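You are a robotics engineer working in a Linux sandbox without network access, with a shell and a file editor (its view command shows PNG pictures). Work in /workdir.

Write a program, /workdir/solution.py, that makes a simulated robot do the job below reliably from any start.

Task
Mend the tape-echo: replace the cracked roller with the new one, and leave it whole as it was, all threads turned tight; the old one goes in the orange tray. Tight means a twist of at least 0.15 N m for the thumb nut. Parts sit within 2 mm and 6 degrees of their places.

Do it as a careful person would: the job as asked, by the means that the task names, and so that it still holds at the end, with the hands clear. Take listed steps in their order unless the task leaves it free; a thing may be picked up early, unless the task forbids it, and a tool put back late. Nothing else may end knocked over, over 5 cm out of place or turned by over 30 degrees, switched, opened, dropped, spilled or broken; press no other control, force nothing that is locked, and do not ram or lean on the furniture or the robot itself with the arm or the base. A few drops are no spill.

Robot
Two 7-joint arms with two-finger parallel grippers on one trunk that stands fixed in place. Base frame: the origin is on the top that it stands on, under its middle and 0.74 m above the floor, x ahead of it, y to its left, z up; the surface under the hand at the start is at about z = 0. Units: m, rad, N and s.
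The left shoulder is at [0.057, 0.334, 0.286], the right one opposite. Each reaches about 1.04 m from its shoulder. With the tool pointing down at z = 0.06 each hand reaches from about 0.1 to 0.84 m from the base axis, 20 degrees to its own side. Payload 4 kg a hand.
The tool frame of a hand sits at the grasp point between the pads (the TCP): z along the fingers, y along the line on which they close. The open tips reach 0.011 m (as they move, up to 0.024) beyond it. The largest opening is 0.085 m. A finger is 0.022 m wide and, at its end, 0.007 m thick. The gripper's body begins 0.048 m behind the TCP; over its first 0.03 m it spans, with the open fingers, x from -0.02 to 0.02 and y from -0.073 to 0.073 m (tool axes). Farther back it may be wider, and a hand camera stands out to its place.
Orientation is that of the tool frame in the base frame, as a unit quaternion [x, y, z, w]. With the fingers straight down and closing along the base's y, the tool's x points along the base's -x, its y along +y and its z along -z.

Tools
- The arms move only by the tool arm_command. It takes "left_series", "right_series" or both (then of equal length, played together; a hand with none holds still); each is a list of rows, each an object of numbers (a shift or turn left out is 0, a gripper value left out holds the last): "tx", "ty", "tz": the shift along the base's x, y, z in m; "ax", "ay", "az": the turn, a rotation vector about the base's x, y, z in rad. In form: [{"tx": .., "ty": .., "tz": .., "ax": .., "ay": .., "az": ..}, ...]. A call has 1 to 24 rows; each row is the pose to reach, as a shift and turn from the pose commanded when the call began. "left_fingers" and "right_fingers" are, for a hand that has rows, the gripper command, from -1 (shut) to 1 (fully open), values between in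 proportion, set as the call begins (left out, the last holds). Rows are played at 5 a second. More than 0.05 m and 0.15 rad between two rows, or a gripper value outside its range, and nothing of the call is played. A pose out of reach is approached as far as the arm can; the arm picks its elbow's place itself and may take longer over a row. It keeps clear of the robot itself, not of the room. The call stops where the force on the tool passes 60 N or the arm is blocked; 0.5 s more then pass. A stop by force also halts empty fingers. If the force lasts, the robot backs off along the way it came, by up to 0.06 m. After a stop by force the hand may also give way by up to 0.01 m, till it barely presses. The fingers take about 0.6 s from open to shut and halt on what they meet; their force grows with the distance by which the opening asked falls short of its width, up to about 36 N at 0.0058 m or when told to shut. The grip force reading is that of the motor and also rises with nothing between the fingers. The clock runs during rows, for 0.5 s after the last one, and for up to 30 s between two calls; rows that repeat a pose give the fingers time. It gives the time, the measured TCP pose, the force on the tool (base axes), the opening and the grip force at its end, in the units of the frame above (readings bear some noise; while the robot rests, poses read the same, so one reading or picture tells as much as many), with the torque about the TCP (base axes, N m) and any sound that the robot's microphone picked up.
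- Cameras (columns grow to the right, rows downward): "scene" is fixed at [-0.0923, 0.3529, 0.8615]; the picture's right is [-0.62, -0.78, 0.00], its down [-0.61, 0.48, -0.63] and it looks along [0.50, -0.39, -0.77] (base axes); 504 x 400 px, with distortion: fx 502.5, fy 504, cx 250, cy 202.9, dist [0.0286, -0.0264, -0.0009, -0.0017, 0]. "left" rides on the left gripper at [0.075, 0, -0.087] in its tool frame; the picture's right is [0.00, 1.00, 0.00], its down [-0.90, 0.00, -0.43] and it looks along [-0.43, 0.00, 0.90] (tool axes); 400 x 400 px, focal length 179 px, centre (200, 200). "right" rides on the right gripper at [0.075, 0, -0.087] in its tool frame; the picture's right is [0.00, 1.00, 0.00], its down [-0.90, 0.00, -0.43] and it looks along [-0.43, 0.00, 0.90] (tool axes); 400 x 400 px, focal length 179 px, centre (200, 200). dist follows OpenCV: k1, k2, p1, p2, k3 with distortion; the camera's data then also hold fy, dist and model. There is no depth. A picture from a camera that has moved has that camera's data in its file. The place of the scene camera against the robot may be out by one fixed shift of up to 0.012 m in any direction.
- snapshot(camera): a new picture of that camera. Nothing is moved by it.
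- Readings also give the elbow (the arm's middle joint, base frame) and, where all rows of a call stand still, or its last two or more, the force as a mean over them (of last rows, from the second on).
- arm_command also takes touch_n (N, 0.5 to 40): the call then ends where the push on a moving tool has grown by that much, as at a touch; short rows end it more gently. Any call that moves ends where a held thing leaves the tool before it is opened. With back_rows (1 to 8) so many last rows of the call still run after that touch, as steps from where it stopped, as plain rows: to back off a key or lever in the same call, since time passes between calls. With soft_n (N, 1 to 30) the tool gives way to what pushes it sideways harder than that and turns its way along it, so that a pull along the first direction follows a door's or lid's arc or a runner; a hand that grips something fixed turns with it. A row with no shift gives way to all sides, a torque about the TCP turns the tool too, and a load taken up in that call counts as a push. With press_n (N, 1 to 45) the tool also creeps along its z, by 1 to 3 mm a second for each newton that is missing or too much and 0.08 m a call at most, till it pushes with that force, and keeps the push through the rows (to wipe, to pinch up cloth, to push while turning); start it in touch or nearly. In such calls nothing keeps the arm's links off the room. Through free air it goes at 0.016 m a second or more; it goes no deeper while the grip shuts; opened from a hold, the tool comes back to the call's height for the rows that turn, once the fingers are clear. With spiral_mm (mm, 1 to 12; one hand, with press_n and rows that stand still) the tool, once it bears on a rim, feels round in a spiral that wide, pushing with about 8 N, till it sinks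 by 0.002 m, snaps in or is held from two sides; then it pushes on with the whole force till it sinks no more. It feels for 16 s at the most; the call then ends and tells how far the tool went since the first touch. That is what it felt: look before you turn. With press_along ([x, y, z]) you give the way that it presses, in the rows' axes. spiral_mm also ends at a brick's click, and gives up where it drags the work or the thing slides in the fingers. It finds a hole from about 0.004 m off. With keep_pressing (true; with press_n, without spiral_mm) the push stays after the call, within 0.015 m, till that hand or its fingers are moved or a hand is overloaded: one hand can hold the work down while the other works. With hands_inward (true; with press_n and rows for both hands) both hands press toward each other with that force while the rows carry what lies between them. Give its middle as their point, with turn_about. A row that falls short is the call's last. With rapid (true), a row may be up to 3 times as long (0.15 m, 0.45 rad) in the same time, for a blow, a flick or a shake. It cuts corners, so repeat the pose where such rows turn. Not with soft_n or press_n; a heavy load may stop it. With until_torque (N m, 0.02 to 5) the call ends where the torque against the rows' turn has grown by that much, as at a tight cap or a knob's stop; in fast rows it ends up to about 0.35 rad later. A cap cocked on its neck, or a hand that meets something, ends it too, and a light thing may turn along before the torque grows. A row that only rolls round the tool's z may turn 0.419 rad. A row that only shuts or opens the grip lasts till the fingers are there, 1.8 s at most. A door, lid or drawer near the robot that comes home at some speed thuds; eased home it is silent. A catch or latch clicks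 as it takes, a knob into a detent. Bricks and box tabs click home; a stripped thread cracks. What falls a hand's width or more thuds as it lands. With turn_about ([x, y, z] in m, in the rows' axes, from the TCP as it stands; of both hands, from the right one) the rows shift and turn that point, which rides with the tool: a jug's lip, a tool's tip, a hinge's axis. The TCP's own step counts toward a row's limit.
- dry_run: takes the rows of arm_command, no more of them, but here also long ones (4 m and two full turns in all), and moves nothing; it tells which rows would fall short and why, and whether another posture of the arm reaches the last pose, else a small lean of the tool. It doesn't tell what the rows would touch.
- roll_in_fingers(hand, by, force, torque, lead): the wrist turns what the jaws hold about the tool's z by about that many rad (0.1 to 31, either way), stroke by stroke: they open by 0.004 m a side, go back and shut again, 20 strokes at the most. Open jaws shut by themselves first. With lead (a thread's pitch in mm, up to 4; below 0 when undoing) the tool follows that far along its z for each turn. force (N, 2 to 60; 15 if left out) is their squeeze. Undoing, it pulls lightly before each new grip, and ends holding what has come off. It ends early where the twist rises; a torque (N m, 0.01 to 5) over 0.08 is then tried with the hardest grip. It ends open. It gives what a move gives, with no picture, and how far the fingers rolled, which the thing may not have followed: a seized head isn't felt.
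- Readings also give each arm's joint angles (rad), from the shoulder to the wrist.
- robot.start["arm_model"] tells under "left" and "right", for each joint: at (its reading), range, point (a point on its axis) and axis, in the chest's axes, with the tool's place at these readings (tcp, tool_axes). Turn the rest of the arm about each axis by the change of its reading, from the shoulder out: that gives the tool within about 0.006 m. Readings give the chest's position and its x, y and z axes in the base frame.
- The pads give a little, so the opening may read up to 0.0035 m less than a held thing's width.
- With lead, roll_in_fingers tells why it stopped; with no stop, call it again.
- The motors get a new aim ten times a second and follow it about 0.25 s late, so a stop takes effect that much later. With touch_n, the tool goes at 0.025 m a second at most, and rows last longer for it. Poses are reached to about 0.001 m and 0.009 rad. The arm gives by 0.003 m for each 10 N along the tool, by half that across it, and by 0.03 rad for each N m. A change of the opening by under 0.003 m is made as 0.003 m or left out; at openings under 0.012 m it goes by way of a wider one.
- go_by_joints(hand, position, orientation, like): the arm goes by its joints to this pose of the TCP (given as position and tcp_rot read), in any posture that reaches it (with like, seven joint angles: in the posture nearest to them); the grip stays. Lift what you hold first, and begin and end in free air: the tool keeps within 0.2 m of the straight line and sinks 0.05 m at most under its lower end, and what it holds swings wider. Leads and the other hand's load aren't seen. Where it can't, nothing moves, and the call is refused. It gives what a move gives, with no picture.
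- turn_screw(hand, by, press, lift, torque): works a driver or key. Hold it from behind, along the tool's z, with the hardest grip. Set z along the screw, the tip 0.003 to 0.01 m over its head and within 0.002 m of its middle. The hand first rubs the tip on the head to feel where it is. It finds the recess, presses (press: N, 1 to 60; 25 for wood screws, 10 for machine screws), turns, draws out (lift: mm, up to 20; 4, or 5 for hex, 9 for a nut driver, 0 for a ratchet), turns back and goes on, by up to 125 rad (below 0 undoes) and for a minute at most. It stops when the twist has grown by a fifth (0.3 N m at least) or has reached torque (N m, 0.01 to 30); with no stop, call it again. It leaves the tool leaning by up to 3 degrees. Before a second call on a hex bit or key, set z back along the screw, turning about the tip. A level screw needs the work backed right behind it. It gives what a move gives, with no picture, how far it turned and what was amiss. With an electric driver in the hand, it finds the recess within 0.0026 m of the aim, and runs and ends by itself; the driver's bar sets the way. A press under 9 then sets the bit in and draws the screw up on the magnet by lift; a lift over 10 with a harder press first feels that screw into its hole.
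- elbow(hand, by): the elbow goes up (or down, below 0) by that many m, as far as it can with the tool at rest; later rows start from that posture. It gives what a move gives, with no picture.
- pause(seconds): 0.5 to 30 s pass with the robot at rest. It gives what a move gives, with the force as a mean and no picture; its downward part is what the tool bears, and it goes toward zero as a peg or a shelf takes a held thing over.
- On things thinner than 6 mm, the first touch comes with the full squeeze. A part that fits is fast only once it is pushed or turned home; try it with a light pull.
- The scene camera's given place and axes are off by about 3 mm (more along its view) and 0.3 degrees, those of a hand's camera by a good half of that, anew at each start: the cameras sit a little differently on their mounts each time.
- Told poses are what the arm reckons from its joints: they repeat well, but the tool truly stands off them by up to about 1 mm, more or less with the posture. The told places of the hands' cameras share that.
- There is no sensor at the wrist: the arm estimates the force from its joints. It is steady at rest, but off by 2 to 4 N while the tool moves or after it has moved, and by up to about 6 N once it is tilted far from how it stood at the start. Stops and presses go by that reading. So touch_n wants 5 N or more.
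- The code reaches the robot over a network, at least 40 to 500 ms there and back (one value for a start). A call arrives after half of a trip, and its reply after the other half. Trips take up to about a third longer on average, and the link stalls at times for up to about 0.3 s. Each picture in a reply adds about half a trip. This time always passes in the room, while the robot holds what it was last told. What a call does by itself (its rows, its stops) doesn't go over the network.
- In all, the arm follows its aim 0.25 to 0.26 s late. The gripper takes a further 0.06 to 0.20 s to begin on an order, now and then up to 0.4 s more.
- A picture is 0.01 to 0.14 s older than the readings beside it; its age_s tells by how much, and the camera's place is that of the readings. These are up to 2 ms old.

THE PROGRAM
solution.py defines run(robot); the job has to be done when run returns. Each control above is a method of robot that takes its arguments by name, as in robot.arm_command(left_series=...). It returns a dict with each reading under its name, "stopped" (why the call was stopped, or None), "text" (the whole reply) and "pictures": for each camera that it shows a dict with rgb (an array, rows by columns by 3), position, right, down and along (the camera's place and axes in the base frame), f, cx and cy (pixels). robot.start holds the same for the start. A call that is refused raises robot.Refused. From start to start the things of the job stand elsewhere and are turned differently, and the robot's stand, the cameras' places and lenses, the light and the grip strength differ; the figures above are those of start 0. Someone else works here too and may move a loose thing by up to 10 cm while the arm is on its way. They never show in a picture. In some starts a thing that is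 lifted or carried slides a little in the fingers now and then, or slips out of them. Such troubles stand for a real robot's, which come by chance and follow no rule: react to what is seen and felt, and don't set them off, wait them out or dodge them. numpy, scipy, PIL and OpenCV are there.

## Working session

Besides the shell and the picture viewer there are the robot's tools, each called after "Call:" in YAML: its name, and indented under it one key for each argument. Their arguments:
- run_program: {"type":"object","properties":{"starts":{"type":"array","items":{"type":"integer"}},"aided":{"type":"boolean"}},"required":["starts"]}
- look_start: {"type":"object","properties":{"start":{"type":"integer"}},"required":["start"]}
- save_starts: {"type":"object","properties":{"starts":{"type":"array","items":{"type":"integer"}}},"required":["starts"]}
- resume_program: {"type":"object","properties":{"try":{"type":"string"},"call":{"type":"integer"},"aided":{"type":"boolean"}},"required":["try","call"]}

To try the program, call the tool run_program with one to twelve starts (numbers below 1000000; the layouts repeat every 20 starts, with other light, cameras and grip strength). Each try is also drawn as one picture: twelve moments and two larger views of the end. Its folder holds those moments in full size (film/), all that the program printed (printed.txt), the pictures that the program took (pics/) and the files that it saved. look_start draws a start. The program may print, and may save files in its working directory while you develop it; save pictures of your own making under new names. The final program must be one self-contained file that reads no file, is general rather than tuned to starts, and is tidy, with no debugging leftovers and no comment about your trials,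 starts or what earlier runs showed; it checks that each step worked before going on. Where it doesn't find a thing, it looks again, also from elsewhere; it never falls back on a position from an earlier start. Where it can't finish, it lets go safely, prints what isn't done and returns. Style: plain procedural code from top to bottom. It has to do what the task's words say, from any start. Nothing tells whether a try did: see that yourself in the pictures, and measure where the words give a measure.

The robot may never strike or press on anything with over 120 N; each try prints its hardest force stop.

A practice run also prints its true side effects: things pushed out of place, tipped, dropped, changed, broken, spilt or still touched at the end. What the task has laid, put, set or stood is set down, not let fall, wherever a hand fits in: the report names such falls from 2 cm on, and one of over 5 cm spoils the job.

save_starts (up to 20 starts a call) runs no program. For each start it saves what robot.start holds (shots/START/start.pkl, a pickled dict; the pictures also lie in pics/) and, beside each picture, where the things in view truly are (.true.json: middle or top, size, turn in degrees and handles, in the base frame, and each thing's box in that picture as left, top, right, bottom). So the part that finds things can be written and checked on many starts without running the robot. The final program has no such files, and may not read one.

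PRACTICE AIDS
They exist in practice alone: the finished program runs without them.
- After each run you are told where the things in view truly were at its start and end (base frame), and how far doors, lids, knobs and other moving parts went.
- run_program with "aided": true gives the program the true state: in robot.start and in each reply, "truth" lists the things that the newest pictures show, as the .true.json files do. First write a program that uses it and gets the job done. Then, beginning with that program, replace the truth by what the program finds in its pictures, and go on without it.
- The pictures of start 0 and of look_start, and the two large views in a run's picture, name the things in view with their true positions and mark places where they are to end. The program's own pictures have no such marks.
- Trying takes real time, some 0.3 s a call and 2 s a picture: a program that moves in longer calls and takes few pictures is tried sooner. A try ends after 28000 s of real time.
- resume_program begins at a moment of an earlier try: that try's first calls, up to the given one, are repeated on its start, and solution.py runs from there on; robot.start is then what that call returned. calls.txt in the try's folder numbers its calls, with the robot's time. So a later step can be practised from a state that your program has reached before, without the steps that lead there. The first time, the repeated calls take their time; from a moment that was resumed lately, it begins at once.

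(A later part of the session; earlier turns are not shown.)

```bash
cd /workdir && sed -n 430,900p core.py
```

```text
    way = np.linspace(aim()[:2], xy[:2], 60)
    tops = [block[3] for block in blocks(name) if gap_to(block, way).min() < 0.03]
    return max(tops + [BOARD]) + 0.012 + PARTS[name]['grip']


def travel(xy, z, yaw, opening=None):
    if apart(xy, aim()) > 0.012 or abs(yaw - aim()[3]) > 0.1:
        high = max(clear_height(xy), z)
        if aim()[2] < high - 0.003:
            move(at_height(high))
        move([*xy[:2], high, yaw], opening)
        if high == z:
            return
    move([*xy[:2], z, yaw], opening)


def park():
    side = SIDE[job['hand']]
    move(at_height(max(aim()[2], 0.25)))
    move([0.36, side * 0.25, 0.34, 0])
    move([0.38, side * 0.52, 0.36, side * 1.1])


def change_hands():
    park()
    job['hand'] = 'left' if job['hand'] == 'right' else 'right'
    move([0.33, SIDE[job['hand']] * 0.17, 0.3, 0])


# ---------------------------------------------------------------- finding, taking and laying

def close_in(name, place):
    """Hover over a thing till two looks in a row agree on its place. None if it is not there."""
    part = PARTS[name]
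    hover = part['height'] + {'cover': 0.062, 'tray': 0.1}.get(name, 0.045)
    opening = None if job['held'] else opening_for(name) + (0.011 if name == 'cover' else 0.004)
    for looks in range(5):
        travel(place, place[2] + hover, place[3], opening)
        seen = see(look(), name, place, [place[2]], 0.04 if name == 'tray' else 0.018)
        if seen is None:
            return None
        seen[3] = nearest_turn(seen[3], place[3], np.pi) if name == 'cover' else place[3]
        if looks and apart(seen, place) < (0.004 if name == 'tray' else 0.002):
            return (seen + place) / 2
        place = seen


def with_yaw(name, place, last):
    """The place, with the yaw to take the thing by."""
    seat, side = job['seats'].get(name), SIDE[job['hand']]
    if name == 'tray':
        yaw = job['echo'][2]
    elif name == 'cover':
        yaw = nearest_turn(nearest_turn(place[3], last[3], np.pi), side * 1.4, 2 * np.pi)
    elif seat is not None and apart(place, seat) < 0.005 and place[2] > DECK:
        yaw = seat[3]
    else:
        yaw = roomiest_yaw(name, place)
    return np.append(place[:3], yaw)


def lookouts(near):
    posts = [on_echo((x, y)) for x in (0.13, -0.01) for y in (0, 0.15, -0.15, 0.3, -0.3)]
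    posts.sort(key=lambda post: apart(post, near))
    above = np.array([min(near[0] + 0.04, on_echo((0.13, 0))[0]), near[1]])
    return [above] + posts[:3] + [above] + posts[3:]


def locate(name):
    """Find a thing and hover over it, looking round from several places if it is not where it was."""
    last = job['places'].get(name)
    known = [] if last is None else [last]
    if last is not None and name in job['seats'] and 0 < apart(last, job['seats'][name]) < 0.02:
        known.append(job['seats'][name])
    for source in known + lookouts(on_echo((0.1, 0)) if last is None else last):
        place = source
        if len(source) == 2:
            travel(within_reach(source, 0.17, job['hand']), 0.17, 0, None if job['held'] else WIDE)
            place = scan(look(), name)
            if place is None:
                continue
        if not reaches(place, job['hand']):
            other = 'left' if job['hand'] == 'right' else 'right'
            if job['held'] or not reaches(place, other):
                continue
            change_hands()
        place = close_in(name, with_yaw(name, place, last))
        if place is not None:
            job['places'][name] = place
            return place
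    raise Trouble(f'the {name} was not found')


def grip(name, place):
    level = place[2] + PARTS[name]['grip']
    move([*place[:2], level + 0.02, place[3]], opening_for(name))
    if feel([*place[:2], level, place[3]], 10) > level + 0.003:
        raise Mishap(f'the fingers met something on the way to the {name}')
    fingers(0)
    if not holds(name):
        fingers(opening_for(name))
        raise Mishap(f'the fingers missed the {name}')


def pick(name):
    place = locate(name)
    grip(name, place)
    job['held'] = name
    move(at_height(aim()[2] + 0.028), step=0.01)


def release(place):
    name, job['held'] = job['held'], None
    job['places'][name] = place
    fingers(opening_for(name))
    move(at_height(aim()[2] + 0.03))


def lay(spot):
    """Set the held part down on a spot and let go of it."""
    name = job['held']
    level = spot[2] + PARTS[name]['grip']
    travel(spot, level + 0.018, spot[3])
    for _ in range(2):
        if feel([*spot[:2], level - 0.008, spot[3]], 7) < level + 0.009:
            return release(spot)
    job['shunned'].append(block_of(name, spot))
    raise Mishap(f'something is in the way under the {name}')


def lay_aside(name):
    lay(free_spot(name, {job['hand'], job['worker']}))


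def bring(name, deliver):
    """Pick a part up wherever it lies and deliver it; after a mishap, find it and begin again."""
    for _ in range(6):
        try:
            if job['held'] != name:
                pick(name)
            if job['hand'] == job['worker']:
                return deliver(name)
            lay_aside(name)
            change_hands()
        except Mishap as mishap:
            print(f'Trying again: {mishap}.')
            recover(name)
    raise Trouble(f'the {name} could not be brought to its place')


def recover(name):
    """Get clear, and put down a part that is still held so that it is gripped afresh."""
    for _ in range(3):
        try:
            move(at_height(max(aim()[2], clear_height(aim()))), step=0.02)
            if job['held']:
                lay_aside(name)
            return
        except Mishap as mishap:
            print(f'Trying again: {mishap}.')
    raise Trouble('the hand could not get clear')


# ---------------------------------------------------------------- the steps of the job

def spread_arms():
    """Bring both arms, in a plain posture, to where their cameras overlook the table."""
    for hand, side in SIDE.items():
        job['hand'] = hand
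        job['aim'][hand] = measured()
        joints = reading('joint angles')
        if abs(joints[0]) > 1.5 or joints[6] < 0:
            move([0.38, side * max(0.28, side * aim()[1]), 0.40, aim()[3]])
            job['reading'] = job['robot'].go_by_joints(hand=hand, position=[0.38, side * 0.25, 0.40],
                                                       orientation=[0, 1, 0, 0], like=UNTANGLED)
            job['aim'][hand] = measured()
    for hand, side in SIDE.items():
        job['hand'] = hand
        move([0.33, side * 0.17, 0.32, 0], WIDE)


def find_echo():
    """Find the echo by its cover, and the tray and the new roller beside it."""
    for x, y, z in [(0.33, 0.17, 0.32), (0.40, 0.15, 0.38), (0.34, 0.3, 0.34)]:
        pictures = []
        for hand, side in SIDE.items():
            job['hand'] = hand
            move([x, side * y, z, 0])
            pictures.append(look())
        hits = [see_cover(picture, picture['position'] + (0.07, 0, 0), COVER_SEAT, 0.24) for picture in pictures]
        if any(hits):
            break
    else:
        raise Trouble('the echo was not found')
    cover = max(filter(None, hits), key=lambda hit: hit[0])[1]
    set_echo(cover)
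    job['places']['cover'] = cover
    for name in ('tray', 'new roller'):
        for picture in pictures:
            place = scan(picture, name)
            if place is not None:
                job['places'].setdefault(name, place)
    job['worker'] = 'left' if cover[1] > 0 else 'right'
    job['hand'] = 'right' if cover[1] > 0 else 'left'
    park()
    job['hand'] = job['worker']


def calibrate():
    """Look at the cover from three sides: that tells where it is, and how the camera really sits."""
    hand, cover = job['hand'], job['places']['cover']
    z = COVER_SEAT + PARTS['cover']['height']
    pictures = []
    for quarter in (2, 1, 0):
        travel(cover, 0.16, job['echo'][2] + SIDE[hand] * quarter * np.pi / 2, WIDE)
        pictures.append(look())
    error = np.zeros(3)
    for _ in range(3):
        middles, angles, scales, matches = zip(*[fit_stripes(corrected(p, error), cover, z, 0.015) for p in pictures])
        if min(matches) < 0.7:
            raise Trouble('the cover cannot be made out from close by')
        system = np.vstack([np.hstack([np.eye(2), -turned(heading(p))]) for p in pictures])
        solution = np.linalg.lstsq(system, np.ravel(middles), rcond=None)[0]
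        error += [*solution[2:], (pictures[0]['position'][2] - z) * (2 / (scales[0] + scales[2]) - 1)]
    job['camera error'][hand] = error
    set_echo(np.array([*solution[:2], COVER_SEAT, np.mean(angles)]))
    note_seats()
    job['places'].update({name: job['seats'][name] for name in ('cover', *STUDS)})


def note_seats():
    angle = job['echo'][2]
    job['seats']['cover'] = np.array([*on_echo(COVER_AT), COVER_SEAT, angle + SIDE[job['worker']] * np.pi / 2])
    for name, stud in STUDS.items():
        job['seats'][name] = np.array([*on_echo(stud), NUT_SEAT, angle])


def stroke_ends():
    """The least and the greatest yaw of a stroke at a nut."""
    return np.sort(STROKE * SIDE[job['hand']])


def stroke(yaw, opening):
    """Turn the hand about a stud to this yaw; a gripped nut is followed along its thread."""
    rise = 0 if opening else PITCH * (yaw - aim()[3]) / (2 * np.pi)
    start = measured()[3]
    move([*aim()[:2], aim()[2] + rise, yaw], opening, wait=2)
    if not opening and not holds('left nut'):
        raise Trouble('the fingers lost their hold on a nut')
    return abs(measured()[3] - start)


def comes_off():
    """A light pull on the gripped nut: does it follow?"""
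    start = aim()
    if feel(at_height(start[2] + 0.005), 8, step=0.002) > start[2] + 0.003:
        return True
    move(start)
    return False


def unscrew(name):
    low, high = stroke_ends()
    place = locate(name)
    travel(place, 0.15, low)
    grip(name, np.append(place[:3], low))
    done = 0
    for _ in range(12):
        done += stroke(high, 0)
        if done > THREAD_TURN - 1.5 and comes_off():
            job['held'] = name
            job['seats'][name] = np.array([*place[:2], THREAD_START, place[3]])
            return
        stroke(low, opening_for(name))
        move(at_height(min(aim()[2], THREAD_START + NUT['grip'])))
    raise Trouble(f'the {name} does not come off')


def take_nut_off(name):
    unscrew(name)
    bring(name, lay_aside)


def take_cover_off():
    cover = locate('cover')
    set_echo(cover)
    note_seats()
    for name in STUDS:
        job['seats'][name][2] = THREAD_START
    job['seats']['cover'] = cover
    bring('cover', lay_aside)
    for name, floor in STACK.items():
        job['places'][name] = job['seats'][name] = np.array([*on_echo(SPINDLE), floor, job['echo'][2] + SPINDLE_YAW])
    job['seats']['new roller'] = job['seats']['old roller']


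def put_in_tray(name):
    tray = locate('tray')
    lay(np.append([*tray[:2], tray[2] + 0.004], tray[3]))
    if apart(locate(name), tray) > 0.035:
        raise Mishap('the old roller is not in the tray')


def lower_onto_pin(name, seat):
    """Bring the held part down over its pin, feeling for the hole if it lands on the pin's end."""
    part = PARTS[name]
    level = seat[2] + part['grip']
    travel(seat, level + part['lead'] + 0.01, seat[3])
    if feel([*seat[:2], level - 0.005, seat[3]], 7) > level + 0.0015:
        move(aim(), press_n=9, spiral_mm=5)
    if measured()[2] > level + part['lead'] - 0.002:
        raise Mishap(f'the {name} does not go onto its pin')


def check_seated(name):
    seat = np.append(measured()[:2], job['seats'][name][2:])
    release(seat)
    place = close_in(name, seat)
    if place is None or apart(place, seat) > 0.005:
        raise Mishap(f'the {name} is not in its seat')
    job['places'][name] = place


def seat_part(name):
    lower_onto_pin(name, job['seats'][name])
    check_seated(name)


def press_cap_on(name):
    seat = job['seats'][name]
    level = seat[2] + PARTS[name]['grip']
    travel(seat, level + 0.014, seat[3])
    feel([*seat[:2], level - 0.012, seat[3]], 20, step=0.002)
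    if 'snap' not in job['reading']['text']:
        move(aim(), press_n=20, spiral_mm=5)
    if 'snap' not in job['reading']['text']:
        raise Mishap('the cap did not snap home')
    check_seated(name)


def start_nut(name):
    low, high = stroke_ends()
    lower_onto_pin(name, np.append(job['seats'][name][:3], high))
    move(at_height(aim()[2] - 0.0015))
    stroke(low, 0)
    move(at_height(aim()[2] + 0.001))
    if comes_off():
        raise Mishap(f'the {name} did not catch its thread')
    job['held'] = None
    job['places'][name] = job['seats'][name]


def screw_nut_on(name):
    low, high = stroke_ends()
    bring(name, start_nut)
    done = high - low
    for _ in range(10):
        if done < THREAD_TURN - 0.5:
            stroke(high, opening_for(name))
            done += stroke(max(low, high - (THREAD_TURN - done)), 0)
    stroke((low + high) / 2, opening_for(name))
    for _ in range(3):
        job['reading'] = job['robot'].roll_in_fingers(hand=job['hand'], by=10, torque=TIGHT, lead=PITCH * 1000)
        job['aim'][job['hand']] = measured()
        if 'torque asked' in (job['reading']['stopped'] or ''):
            break
    else:
        raise Trouble(f'the {name} does not get tight')
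    job['seats'][name][2] = NUT_SEAT
    job['held'] = name
    try:
        check_seated(name)
    except Mishap as mishap:
        raise Trouble(str(mishap)) from mishap


def hands_clear():
    if job['held']:
        feel(at_height(0.02), 7, step=0.02)
        job['held'] = None
    fingers(min(reading('finger_gap') + 0.012, WIDE))
    move(at_height(max(aim()[2], 0.25)))


STEPS = [
    ('spread the arms', spread_arms),
    ('find the echo', find_echo),
    ('measure the echo', calibrate),
    ('take the left nut off', take_nut_off, 'left nut'),
    ('take the right nut off', take_nut_off, 'right nut'),
    ('take the cover off', take_cover_off),
    ('take the cap off', bring, 'cap', lay_aside),
    ('take the spacer off', bring, 'spacer', lay_aside),
    ('put the cracked roller in the tray', bring, 'old roller', put_in_tray),
    ('put the new roller on', bring, 'new roller', seat_part),
    ('put the spacer back', bring, 'spacer', seat_part),
    ('press the cap on', bring, 'cap', press_cap_on),
    ('put the cover back', bring, 'cover', seat_part),
    ('screw the left nut on', screw_nut_on, 'left nut'),
    ('screw the right nut on', screw_nut_on, 'right nut'),
]


def run(robot):
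    job.clear()
    job.update({'robot': robot, 'reading': robot.start, 'hand': 'left', 'held': None, 'aim': {}, 'places': {},
                'seats': {}, 'shunned': [], 'camera error': {hand: np.zeros(3) for hand in SIDE}})
    for index, (_, step, *arguments) in enumerate(STEPS):
        try:
            step(*arguments)
        except (Trouble, Mishap, robot.Refused) as trouble:
            print(f'Stopped: {trouble}. Not done:', ', '.join(rest[0] for rest in STEPS[index:]) + '.')
            break
    else:
        print('The echo is mended.')
    try:
        hands_clear()
    except (Mishap, robot.Refused) as trouble:
        print(f'The hand could not be drawn back: {trouble}.')
```

```bash
cd /workdir && cat dev.py mk.py x1.py lg.sh; cat mock2.py; ls; nproc
```

```text
# ================================================================ DEV WRAPPER
import pickle, time, traceback
RESUME = None
STOP_AFTER = None
MAX_CALLS, MAX_CLOCK = 900, 1300
D = dict(n=0, k=0, truth=None, t0=None, last=None, errs=[])
TRUE = {'left nut': 'thumb nut', 'right nut': 'thumb nut', 'old roller': 'cracked roller', 'new roller': 'new roller',
        'spacer': 'brass spacer', 'cap': 'spindle cap', 'cover': 'head cover', 'tray': 'scrap tray'}


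def log(*a):
    with open('log.txt', 'a') as f:
        print(*a, file=f)


class Proxy:
    def __init__(s, robot):
        s.robot, s.start, s.Refused = robot, robot.start, robot.Refused
        D['t0'] = robot.start['clock']; D['last'] = robot.start; D['truth'] = robot.start.get('truth')

    def __getattr__(s, k):
        def call(**kw):
            D['n'] += 1
            if D['n'] > MAX_CALLS or D['last']['clock'] - D['t0'] > MAX_CLOCK:
                raise SystemExit('budget')
            try:
                r = getattr(s.robot, k)(**kw)
            except s.Refused as e:
                log(f"{D['n']} REFUSED {k} {e} {kw}")
                raise
            if 'truth' in r:
                D['truth'] = r['truth']
            if k == 'snapshot':
                D['k'] += 1
                return r
            D['last'] = r
            h = job['hand']
            skip = ('left_', 'right_', 'chest', 'clock', 'left joints', 'right joints')
            extra = [l for l in r['text'].split('\n') if not l.startswith(skip)]
            m = measured_of(r, h)
            opts = {a: (round(b, 2) if isinstance(b, float) else b) for a, b in kw.items() if 'series' not in a and a != 'hand'}
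            n = len(kw.get(h + '_series', []))
            z = Rotation.from_quat(r[h + '_tcp_rot']).apply([0, 0, 1])
            log(f"{D['n']} [{r['clock']:.1f}|{time.time() % 1e4:.0f}] {k[:4]} {h[0]} n{n} {np.round(m[:3], 4).tolist()} y={np.degrees(m[3]):.1f} l={np.degrees(np.hypot(z[0], z[1])):.1f}"
                f" F={r[h + '_force']} g={r[h + '_finger_gap']} ff={r[h + '_finger_force']} {opts or ''} {extra or ''}")
            return r
        return call


def measured_of(r, h):
    x, y, _ = Rotation.from_quat(r[h + '_tcp_rot']).apply([-1, 0, 0])
    return np.append(r[h + '_position'], nearest_turn(np.arctan2(y, x), SIDE[h] * (2.0 - r[h + '_joint angles'][6]), 2 * np.pi))


_look, _see, _see_round, _run = look, see, see_round, run


def look():
    p = _look()
    state = {k: v for k, v in job.items() if k not in ('robot', 'reading')}
    ok, jpg = cv2.imencode('.png', np.asarray(p['rgb'])[..., ::-1])
    pickle.dump((p, D['truth'], dict(job=state, step=D.get('step'), clock=D['last']['clock'])), open(f"s{D['k']:03d}.pkl", 'wb'))
    return p


def see_round(*a):
    hit = _see_round(*a)
    D.setdefault('scores', []).append(None if hit is None else round(float(hit[0]), 2))
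    return hit


def see(picture, name, near, floors, half):
    t = time.process_time(); D['scores'] = []
    place = _see(picture, name, near, floors, half)
    true = [x for x in D['truth'] or [] if x['name'] == TRUE[name]]
    ref = near if place is None else place
    true = min(true, key=lambda x: apart(x['centre'], ref), default=None)
    err = None if true is None or place is None else np.round((place[:2] - true['centre'][:2]) * 1000, 1).tolist()
    log(f"   SEE s{D['k']:03d} {name} half={half:.3f} floors={np.round(floors, 3).tolist()} -> {None if place is None else np.round(place, 4).tolist()} {D['scores']} err={err}"
        f" true={true and (true['centre'], true['tilt'])} {time.process_time() - t:.1f}s")
    return place


def wrap(index, label, step):
    def go(*a):
        D['step'] = label
        state = {k: v for k, v in job.items() if k not in ('robot', 'reading')}
        pickle.dump((D['n'], state), open(f'state{index:02d}.pk', 'wb'))
        log(f"=== {index} {label} (after call {D['n']})")
        if STOP_AFTER is not None and index > STOP_AFTER:
            raise Trouble('dev stop')
        step(*a)
    return go


_print = print
def print(*a, **k):
    if 'file' not in k:
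        log('PRINT', *a)
    _print(*a, **k)


def run(robot):
    STEPS[:] = [(s[0], wrap(i, s[0], s[1]), *s[2:]) for i, s in enumerate(STEPS)]
    if RESUME:
        def restore():
            job.update(pickle.loads(RESUME[1]))
        STEPS[:] = [('restore', restore)] + STEPS[RESUME[0]:]
    try:
        _run(Proxy(robot))
    except Exception:
        print(traceback.format_exc())
    print('calls', D['n'], 'clock', D['last']['clock'])
"""mk.py [stop=N] [resume=RUN:INDEX] [extra=file]"""
import sys, pickle, glob
a = dict(x.split('=') for x in sys.argv[1:])
dev = open('dev.py').read()
if 'stop' in a: dev = dev.replace('STOP_AFTER = None', f"STOP_AFTER = {a['stop']}")
if 'resume' in a:
    run, i = a['resume'].split(':')
    n, st = pickle.load(open(glob.glob(f'runs/{run}*/state{int(i):02d}.pk')[0], 'rb'))
    dev = dev.replace('RESUME = None', f"RESUME = ({i}, {pickle.dumps(st)!r})")
    print('resume after own call', n)
src = open('core.py').read() + dev + (open(a['extra']).read() if 'extra' in a else '')
compile(src, 'solution.py', 'exec')
open('solution.py', 'w').write(src)


_seat_part = seat_part
def rows_of(ps):
    return [dict(tx=float(p[0]), ty=float(p[1]), az=float(p[2])) for p in ps]

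def probe(name):
    seat = job['seats'][name].copy(); level = seat[2] + 0.036; hand = job['hand']
    log('SEAT', seat.round(4), np.degrees(seat[3]))
    travel(seat, level + 0.03, seat[3])
    def put(o):
        g = np.array([seat[0] + o[0] / 1000, seat[1] + o[1] / 1000, level + 0.027, seat[3] + np.radians(o[2])])
        move(at_height(level + 0.027)); move(g)
        return g
    def rep(tag, o):
        m = measured()
        log(f'   PROBE {tag} {o} at', ((m[:2] - seat[:2]) * 1000).round(1), np.degrees(m[3] - seat[3]).round(2), 'z', round((m[2] - level) * 1000, 1))
    for o in [(0, 0, 0), (1, 0, 0), (-1, 0, 0), (2, 0, 0), (-2, 0, 0), (0, 1, 0), (0, -1, 0), (0, 2, 0), (0, -2, 0), (0, 0, .6), (0, 0, -.6), (0, 0, 1.2), (0, 0, -1.2)]:
        g = put(o); rep('before', o)
        feel([*g[:2], level + 0.008, g[3]], 6, step=0.003); rep('touch', o)
    for o in [(0, 0, 1.5), (2, 0, 0), (1, 2.2, -1), (-3, -1, 0.5)]:
        g = put(o)
        feel([*g[:2], level + 0.008, g[3]], 6, step=0.003); rep('touch', o)
        for along in (0, 1.5, -3, 4.5, -6):
            if measured()[2] < level + 0.01: break
            a = np.radians([.6, 1.2, 1.8, 2.4, 1.8, 1.2, .6, 0, -.6, -1.2, -1.8, -2.4, -1.8, -1.2, -.6, 0, 0])
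            job['reading'] = job['robot'].arm_command(**{hand + '_series': rows_of([(0, along / 1000, x) for x in a])}, press_n=6)
            job['aim'][hand] = aim() + [0, along / 1000, 0, 0]; job['aim'][hand][2] = measured()[2] - 0.002
            rep('sweep', o)
        look(); log('   TRUTH', [(t['name'], t['centre'], t['yaw']) for t in D['truth'] or [] if t['name'] in ('tape echo', 'head cover')])
    put((0, 0, 0))

def seat_part(name):
    if name == 'cover' and not D.get('probed'):
        D['probed'] = True
        probe(name)
    _seat_part(name)
STEPS[:] = [tuple(seat_part if x is _seat_part else x for x in s) for s in STEPS]
#!/bin/bash
# lg.sh RUN from to
awk -v a="$2" -v b="$3" '/^===/{p=($2>=a && $2<=b)} p' runs/$1/log.txt | sed "s/|[0-9]*\]/]/; s/arm_ //; s/'[a-z]*_fingers'/f/; s/'rapid': True/R/; s/half=[0-9.]* //; s/the commanded pose is now the measured one/CMD=MEAS/; s/, /,/g" | cut -c1-${4:-260}
"""Kinematic fake with true places instead of vision: checks control flow, reach and row limits."""
import sys, pickle, json, os, numpy as np, importlib.util, tempfile
from scipy.spatial.transform import Rotation as Rot
class Refused(Exception): pass
W = {'thumb nut': .024, 'new roller': .028, 'cracked roller': .028, 'brass spacer': .018, 'spindle cap': .0155, 'head cover': .056}
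class Mock:
    Refused = Refused
    def __init__(s, k):
        s.start = pickle.load(open(f'/workdir/shots/{k}/start.pkl', 'rb'))
        s.T = json.load(open(f'/workdir/shots/{k}/pics/000_scene.true.json'))['things']
        s.st = dict(s.start); s.st['text'] = ''; s.st['stopped'] = None; s.n = 0
        s.st['left_joint angles'] = list(s.st['left_joint angles']); s.st['right_joint angles'] = list(s.st['right_joint angles'])
        e = [t for t in s.T if t['name'] == 'tape echo'][0]['centre']; s.e = np.array(e[:2]).round(3)
        g = lambda n: np.array([t for t in s.T if t['name'] == n][0]['centre'][:2])
        try: nr = g('new roller')
        except IndexError: nr = s.e + [0.1, 0.18]
        sp = s.e + [-.0185, -.045]
        s.P = {'cover': [*(s.e + [-.012, 0]), .06, np.pi / 2], 'left nut': [*(s.e + [-.012, .082]), .098, 0], 'right nut': [*(s.e + [-.012, -.082]), .098, 0],
               'tray': [*(s.e + [.095, -.225]), .009, 0], 'new roller': [*nr, .009, 0], 'old roller': [*sp, .064, 0], 'spacer': [*sp, .076, 0], 'cap': [*sp, .082, 0]}
        s.P = {k: np.array(v, float) for k, v in s.P.items()}; s.held = None; s.thread = {'left nut': 38.2, 'right nut': 38.2}
    def arm_command(s, **kw):
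        s.n += 1; s.st = dict(s.st); n = 0; s.st['stopped'] = None; s.st['text'] = ''
        for h, sg in (('left', 1), ('right', -1)):
            rows = kw.get(h + '_series')
            if not rows: continue
            n = len(rows); assert 1 <= n <= 24
            A = np.array([[0] * 6] + [[r.get(k, 0) for k in ('tx', 'ty', 'tz', 'ax', 'ay', 'az')] for r in rows]); D = np.diff(A, axis=0)
            mm = 3 if kw.get('rapid') else 1
            for d in D:
                assert np.linalg.norm(d[:3]) <= 0.05 * mm, d
                assert np.linalg.norm(d[3:]) <= 0.15 * mm or (np.linalg.norm(d[:5]) < 0.001 and abs(d[5]) <= 0.419), d
            p0 = np.array(s.st[h + '_position']); p = p0 + A[-1, :3]
            if h + '_fingers' in kw:
                f = kw[h + '_fingers']; assert -1 <= f <= 1
                gap = (f + 1) / 2 * 0.085
                if gap > 0:
                    if s.held: s.P[s.held][2] = p0[2] - m.PARTS[s.held]['grip']
                    s.held = None
                else:
                    c = [k for k in s.P if k != 'tray' and np.hypot(*(s.P[k][:2] - p0[:2])) < 0.005 and abs(s.P[k][2] + m.PARTS[k]['grip'] - p0[2]) < 0.0035]
                    s.held = c[0] if c else None
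                    if s.held: gap = m.PARTS[s.held]['width'] - 0.0004
                s.st[h + '_finger_gap'] = gap
            if s.held in s.thread and s.P[s.held][2] < 0.1045 and s.P[s.held][2] > 0.09 and abs(s.P[s.held][0] - s.e[0] + .012) < 0.002 and np.hypot(*A[-1, :2]) < 0.002:
                s.thread[s.held] = max(0, s.thread[s.held] - A[-1, 5])
                if s.thread[s.held] > 0: p[2] = 0.104 - s.thread[s.held] / 6283 + 0.026; s.st['stopped'] = 'touch' if 'touch_n' in kw else None
            if 'touch_n' in kw and s.held:
                fl = float(m.floor_at(p[:2], s.held))
                for k, v in m.job['seats'].items():
                    if k == s.held and np.hypot(*(v[:2] - p[:2])) < 0.003: fl = 0.104 if 'nut' in k else v[2]
                if p[2] < fl + m.PARTS[s.held]['grip'] and A[-1, 2] < 0: p[2] = fl + m.PARTS[s.held]['grip']; s.st['stopped'] = 'touch'; s.st['text'] = 'snap'
            s.st[h + '_position'] = list(p)
            if s.held: s.P[s.held] = np.array([p[0], p[1], p[2] - m.PARTS[s.held]['grip'], s.P[s.held][3] + A[-1, 5]])
            for u in np.linspace(0.1, 1, 10):
                d = np.linalg.norm(p0 + u * (p - p0) + [0, 0, 0.31] - np.array([0.057, 0.334 * sg, 0.286]))
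                if not 0.265 < d < 0.71: print('!!!! REACH', s.n, h, p.round(3), round(d, 3), u); break
            s.st[h + '_tcp_rot'] = list((Rot.from_rotvec(A[-1, 3:]) * Rot.from_quat(s.st[h + '_tcp_rot'])).as_quat())
            q = list(s.st[h + '_joint angles']); q[6] = round(q[6] - sg * A[-1, 5], 3); s.st[h + '_joint angles'] = q
        s.st['clock'] += 0.7 + 0.2 * n
        return s.st
    def go_by_joints(s, hand, position, orientation, like):
        s.st = dict(s.st); s.st[hand + '_position'] = position; s.st[hand + '_tcp_rot'] = orientation; s.st[hand + '_joint angles'] = like; return s.st
    def roll_in_fingers(s, hand, **k):
        s.st = dict(s.st); s.st['stopped'] = 'the twist at the wrist rose to the torque asked for'; s.st['clock'] += 11; s.st[hand + '_finger_gap'] = 0.032
        p = s.st[hand + '_position']; s.st[hand + '_position'] = [p[0], p[1], 0.124]; s.held = None
        for k in s.thread:
            if np.hypot(*(s.P[k][:2] - p[:2])) < 0.003: s.P[k][2] = 0.098
        return s.st
    def snapshot(s, camera):
        p = dict(s.start['pictures'][camera]); R = Rot.from_quat(s.st[camera + '_tcp_rot'])
        p.update(position=np.array(s.st[camera + '_position']) + R.apply([.075, 0, -.087]), right=R.apply([0, 1, 0]), down=R.apply([-.9, 0, -.43]), along=R.apply([-.43, 0, .9]))
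        return dict(pictures={camera: p}, stopped=None, text='')
spec = importlib.util.spec_from_file_location('sol', '/workdir/solution.py'); m = importlib.util.module_from_spec(spec); spec.loader.exec_module(m)
os.chdir(tempfile.mkdtemp())
r = Mock(int(sys.argv[1]))
def see(picture, name, near, floors, half):
    p = r.P[name].copy()
    if np.abs(p[:2] - near[:2]).max() < half: 
        p[2] = min(floors, key=lambda f: abs(f - p[2])); return p
m._see = see
m.see_cover = lambda *a: (1, r.P['cover'].copy())
m.fit_stripes = lambda p, *a: (r.P['cover'][:2] + p['position'][:2] * 0, np.pi / 2, 1, 1)
m.run(r)
if len(sys.argv) > 2: print(open('log.txt').read())
core.py
dev.py
ds.pk
ds.py
e1.py
e2.py
e3.py
e4.py
e5.py
e6.py
e7.py
e8.py
e9.py
lg.sh
lib.py
mk.py
mock.py
mock2.py
mont.py
pics
pk.py
runs
shots
solution.py
start0
t1.py
t10.py
t11.py
t12.py
t13.py
t2.py
t3.py
t4.py
t5.py
t6.py
t7.py
t8.py
t9.py
tab.py
v
vis0.py
vis1.py
x1.py
2
```

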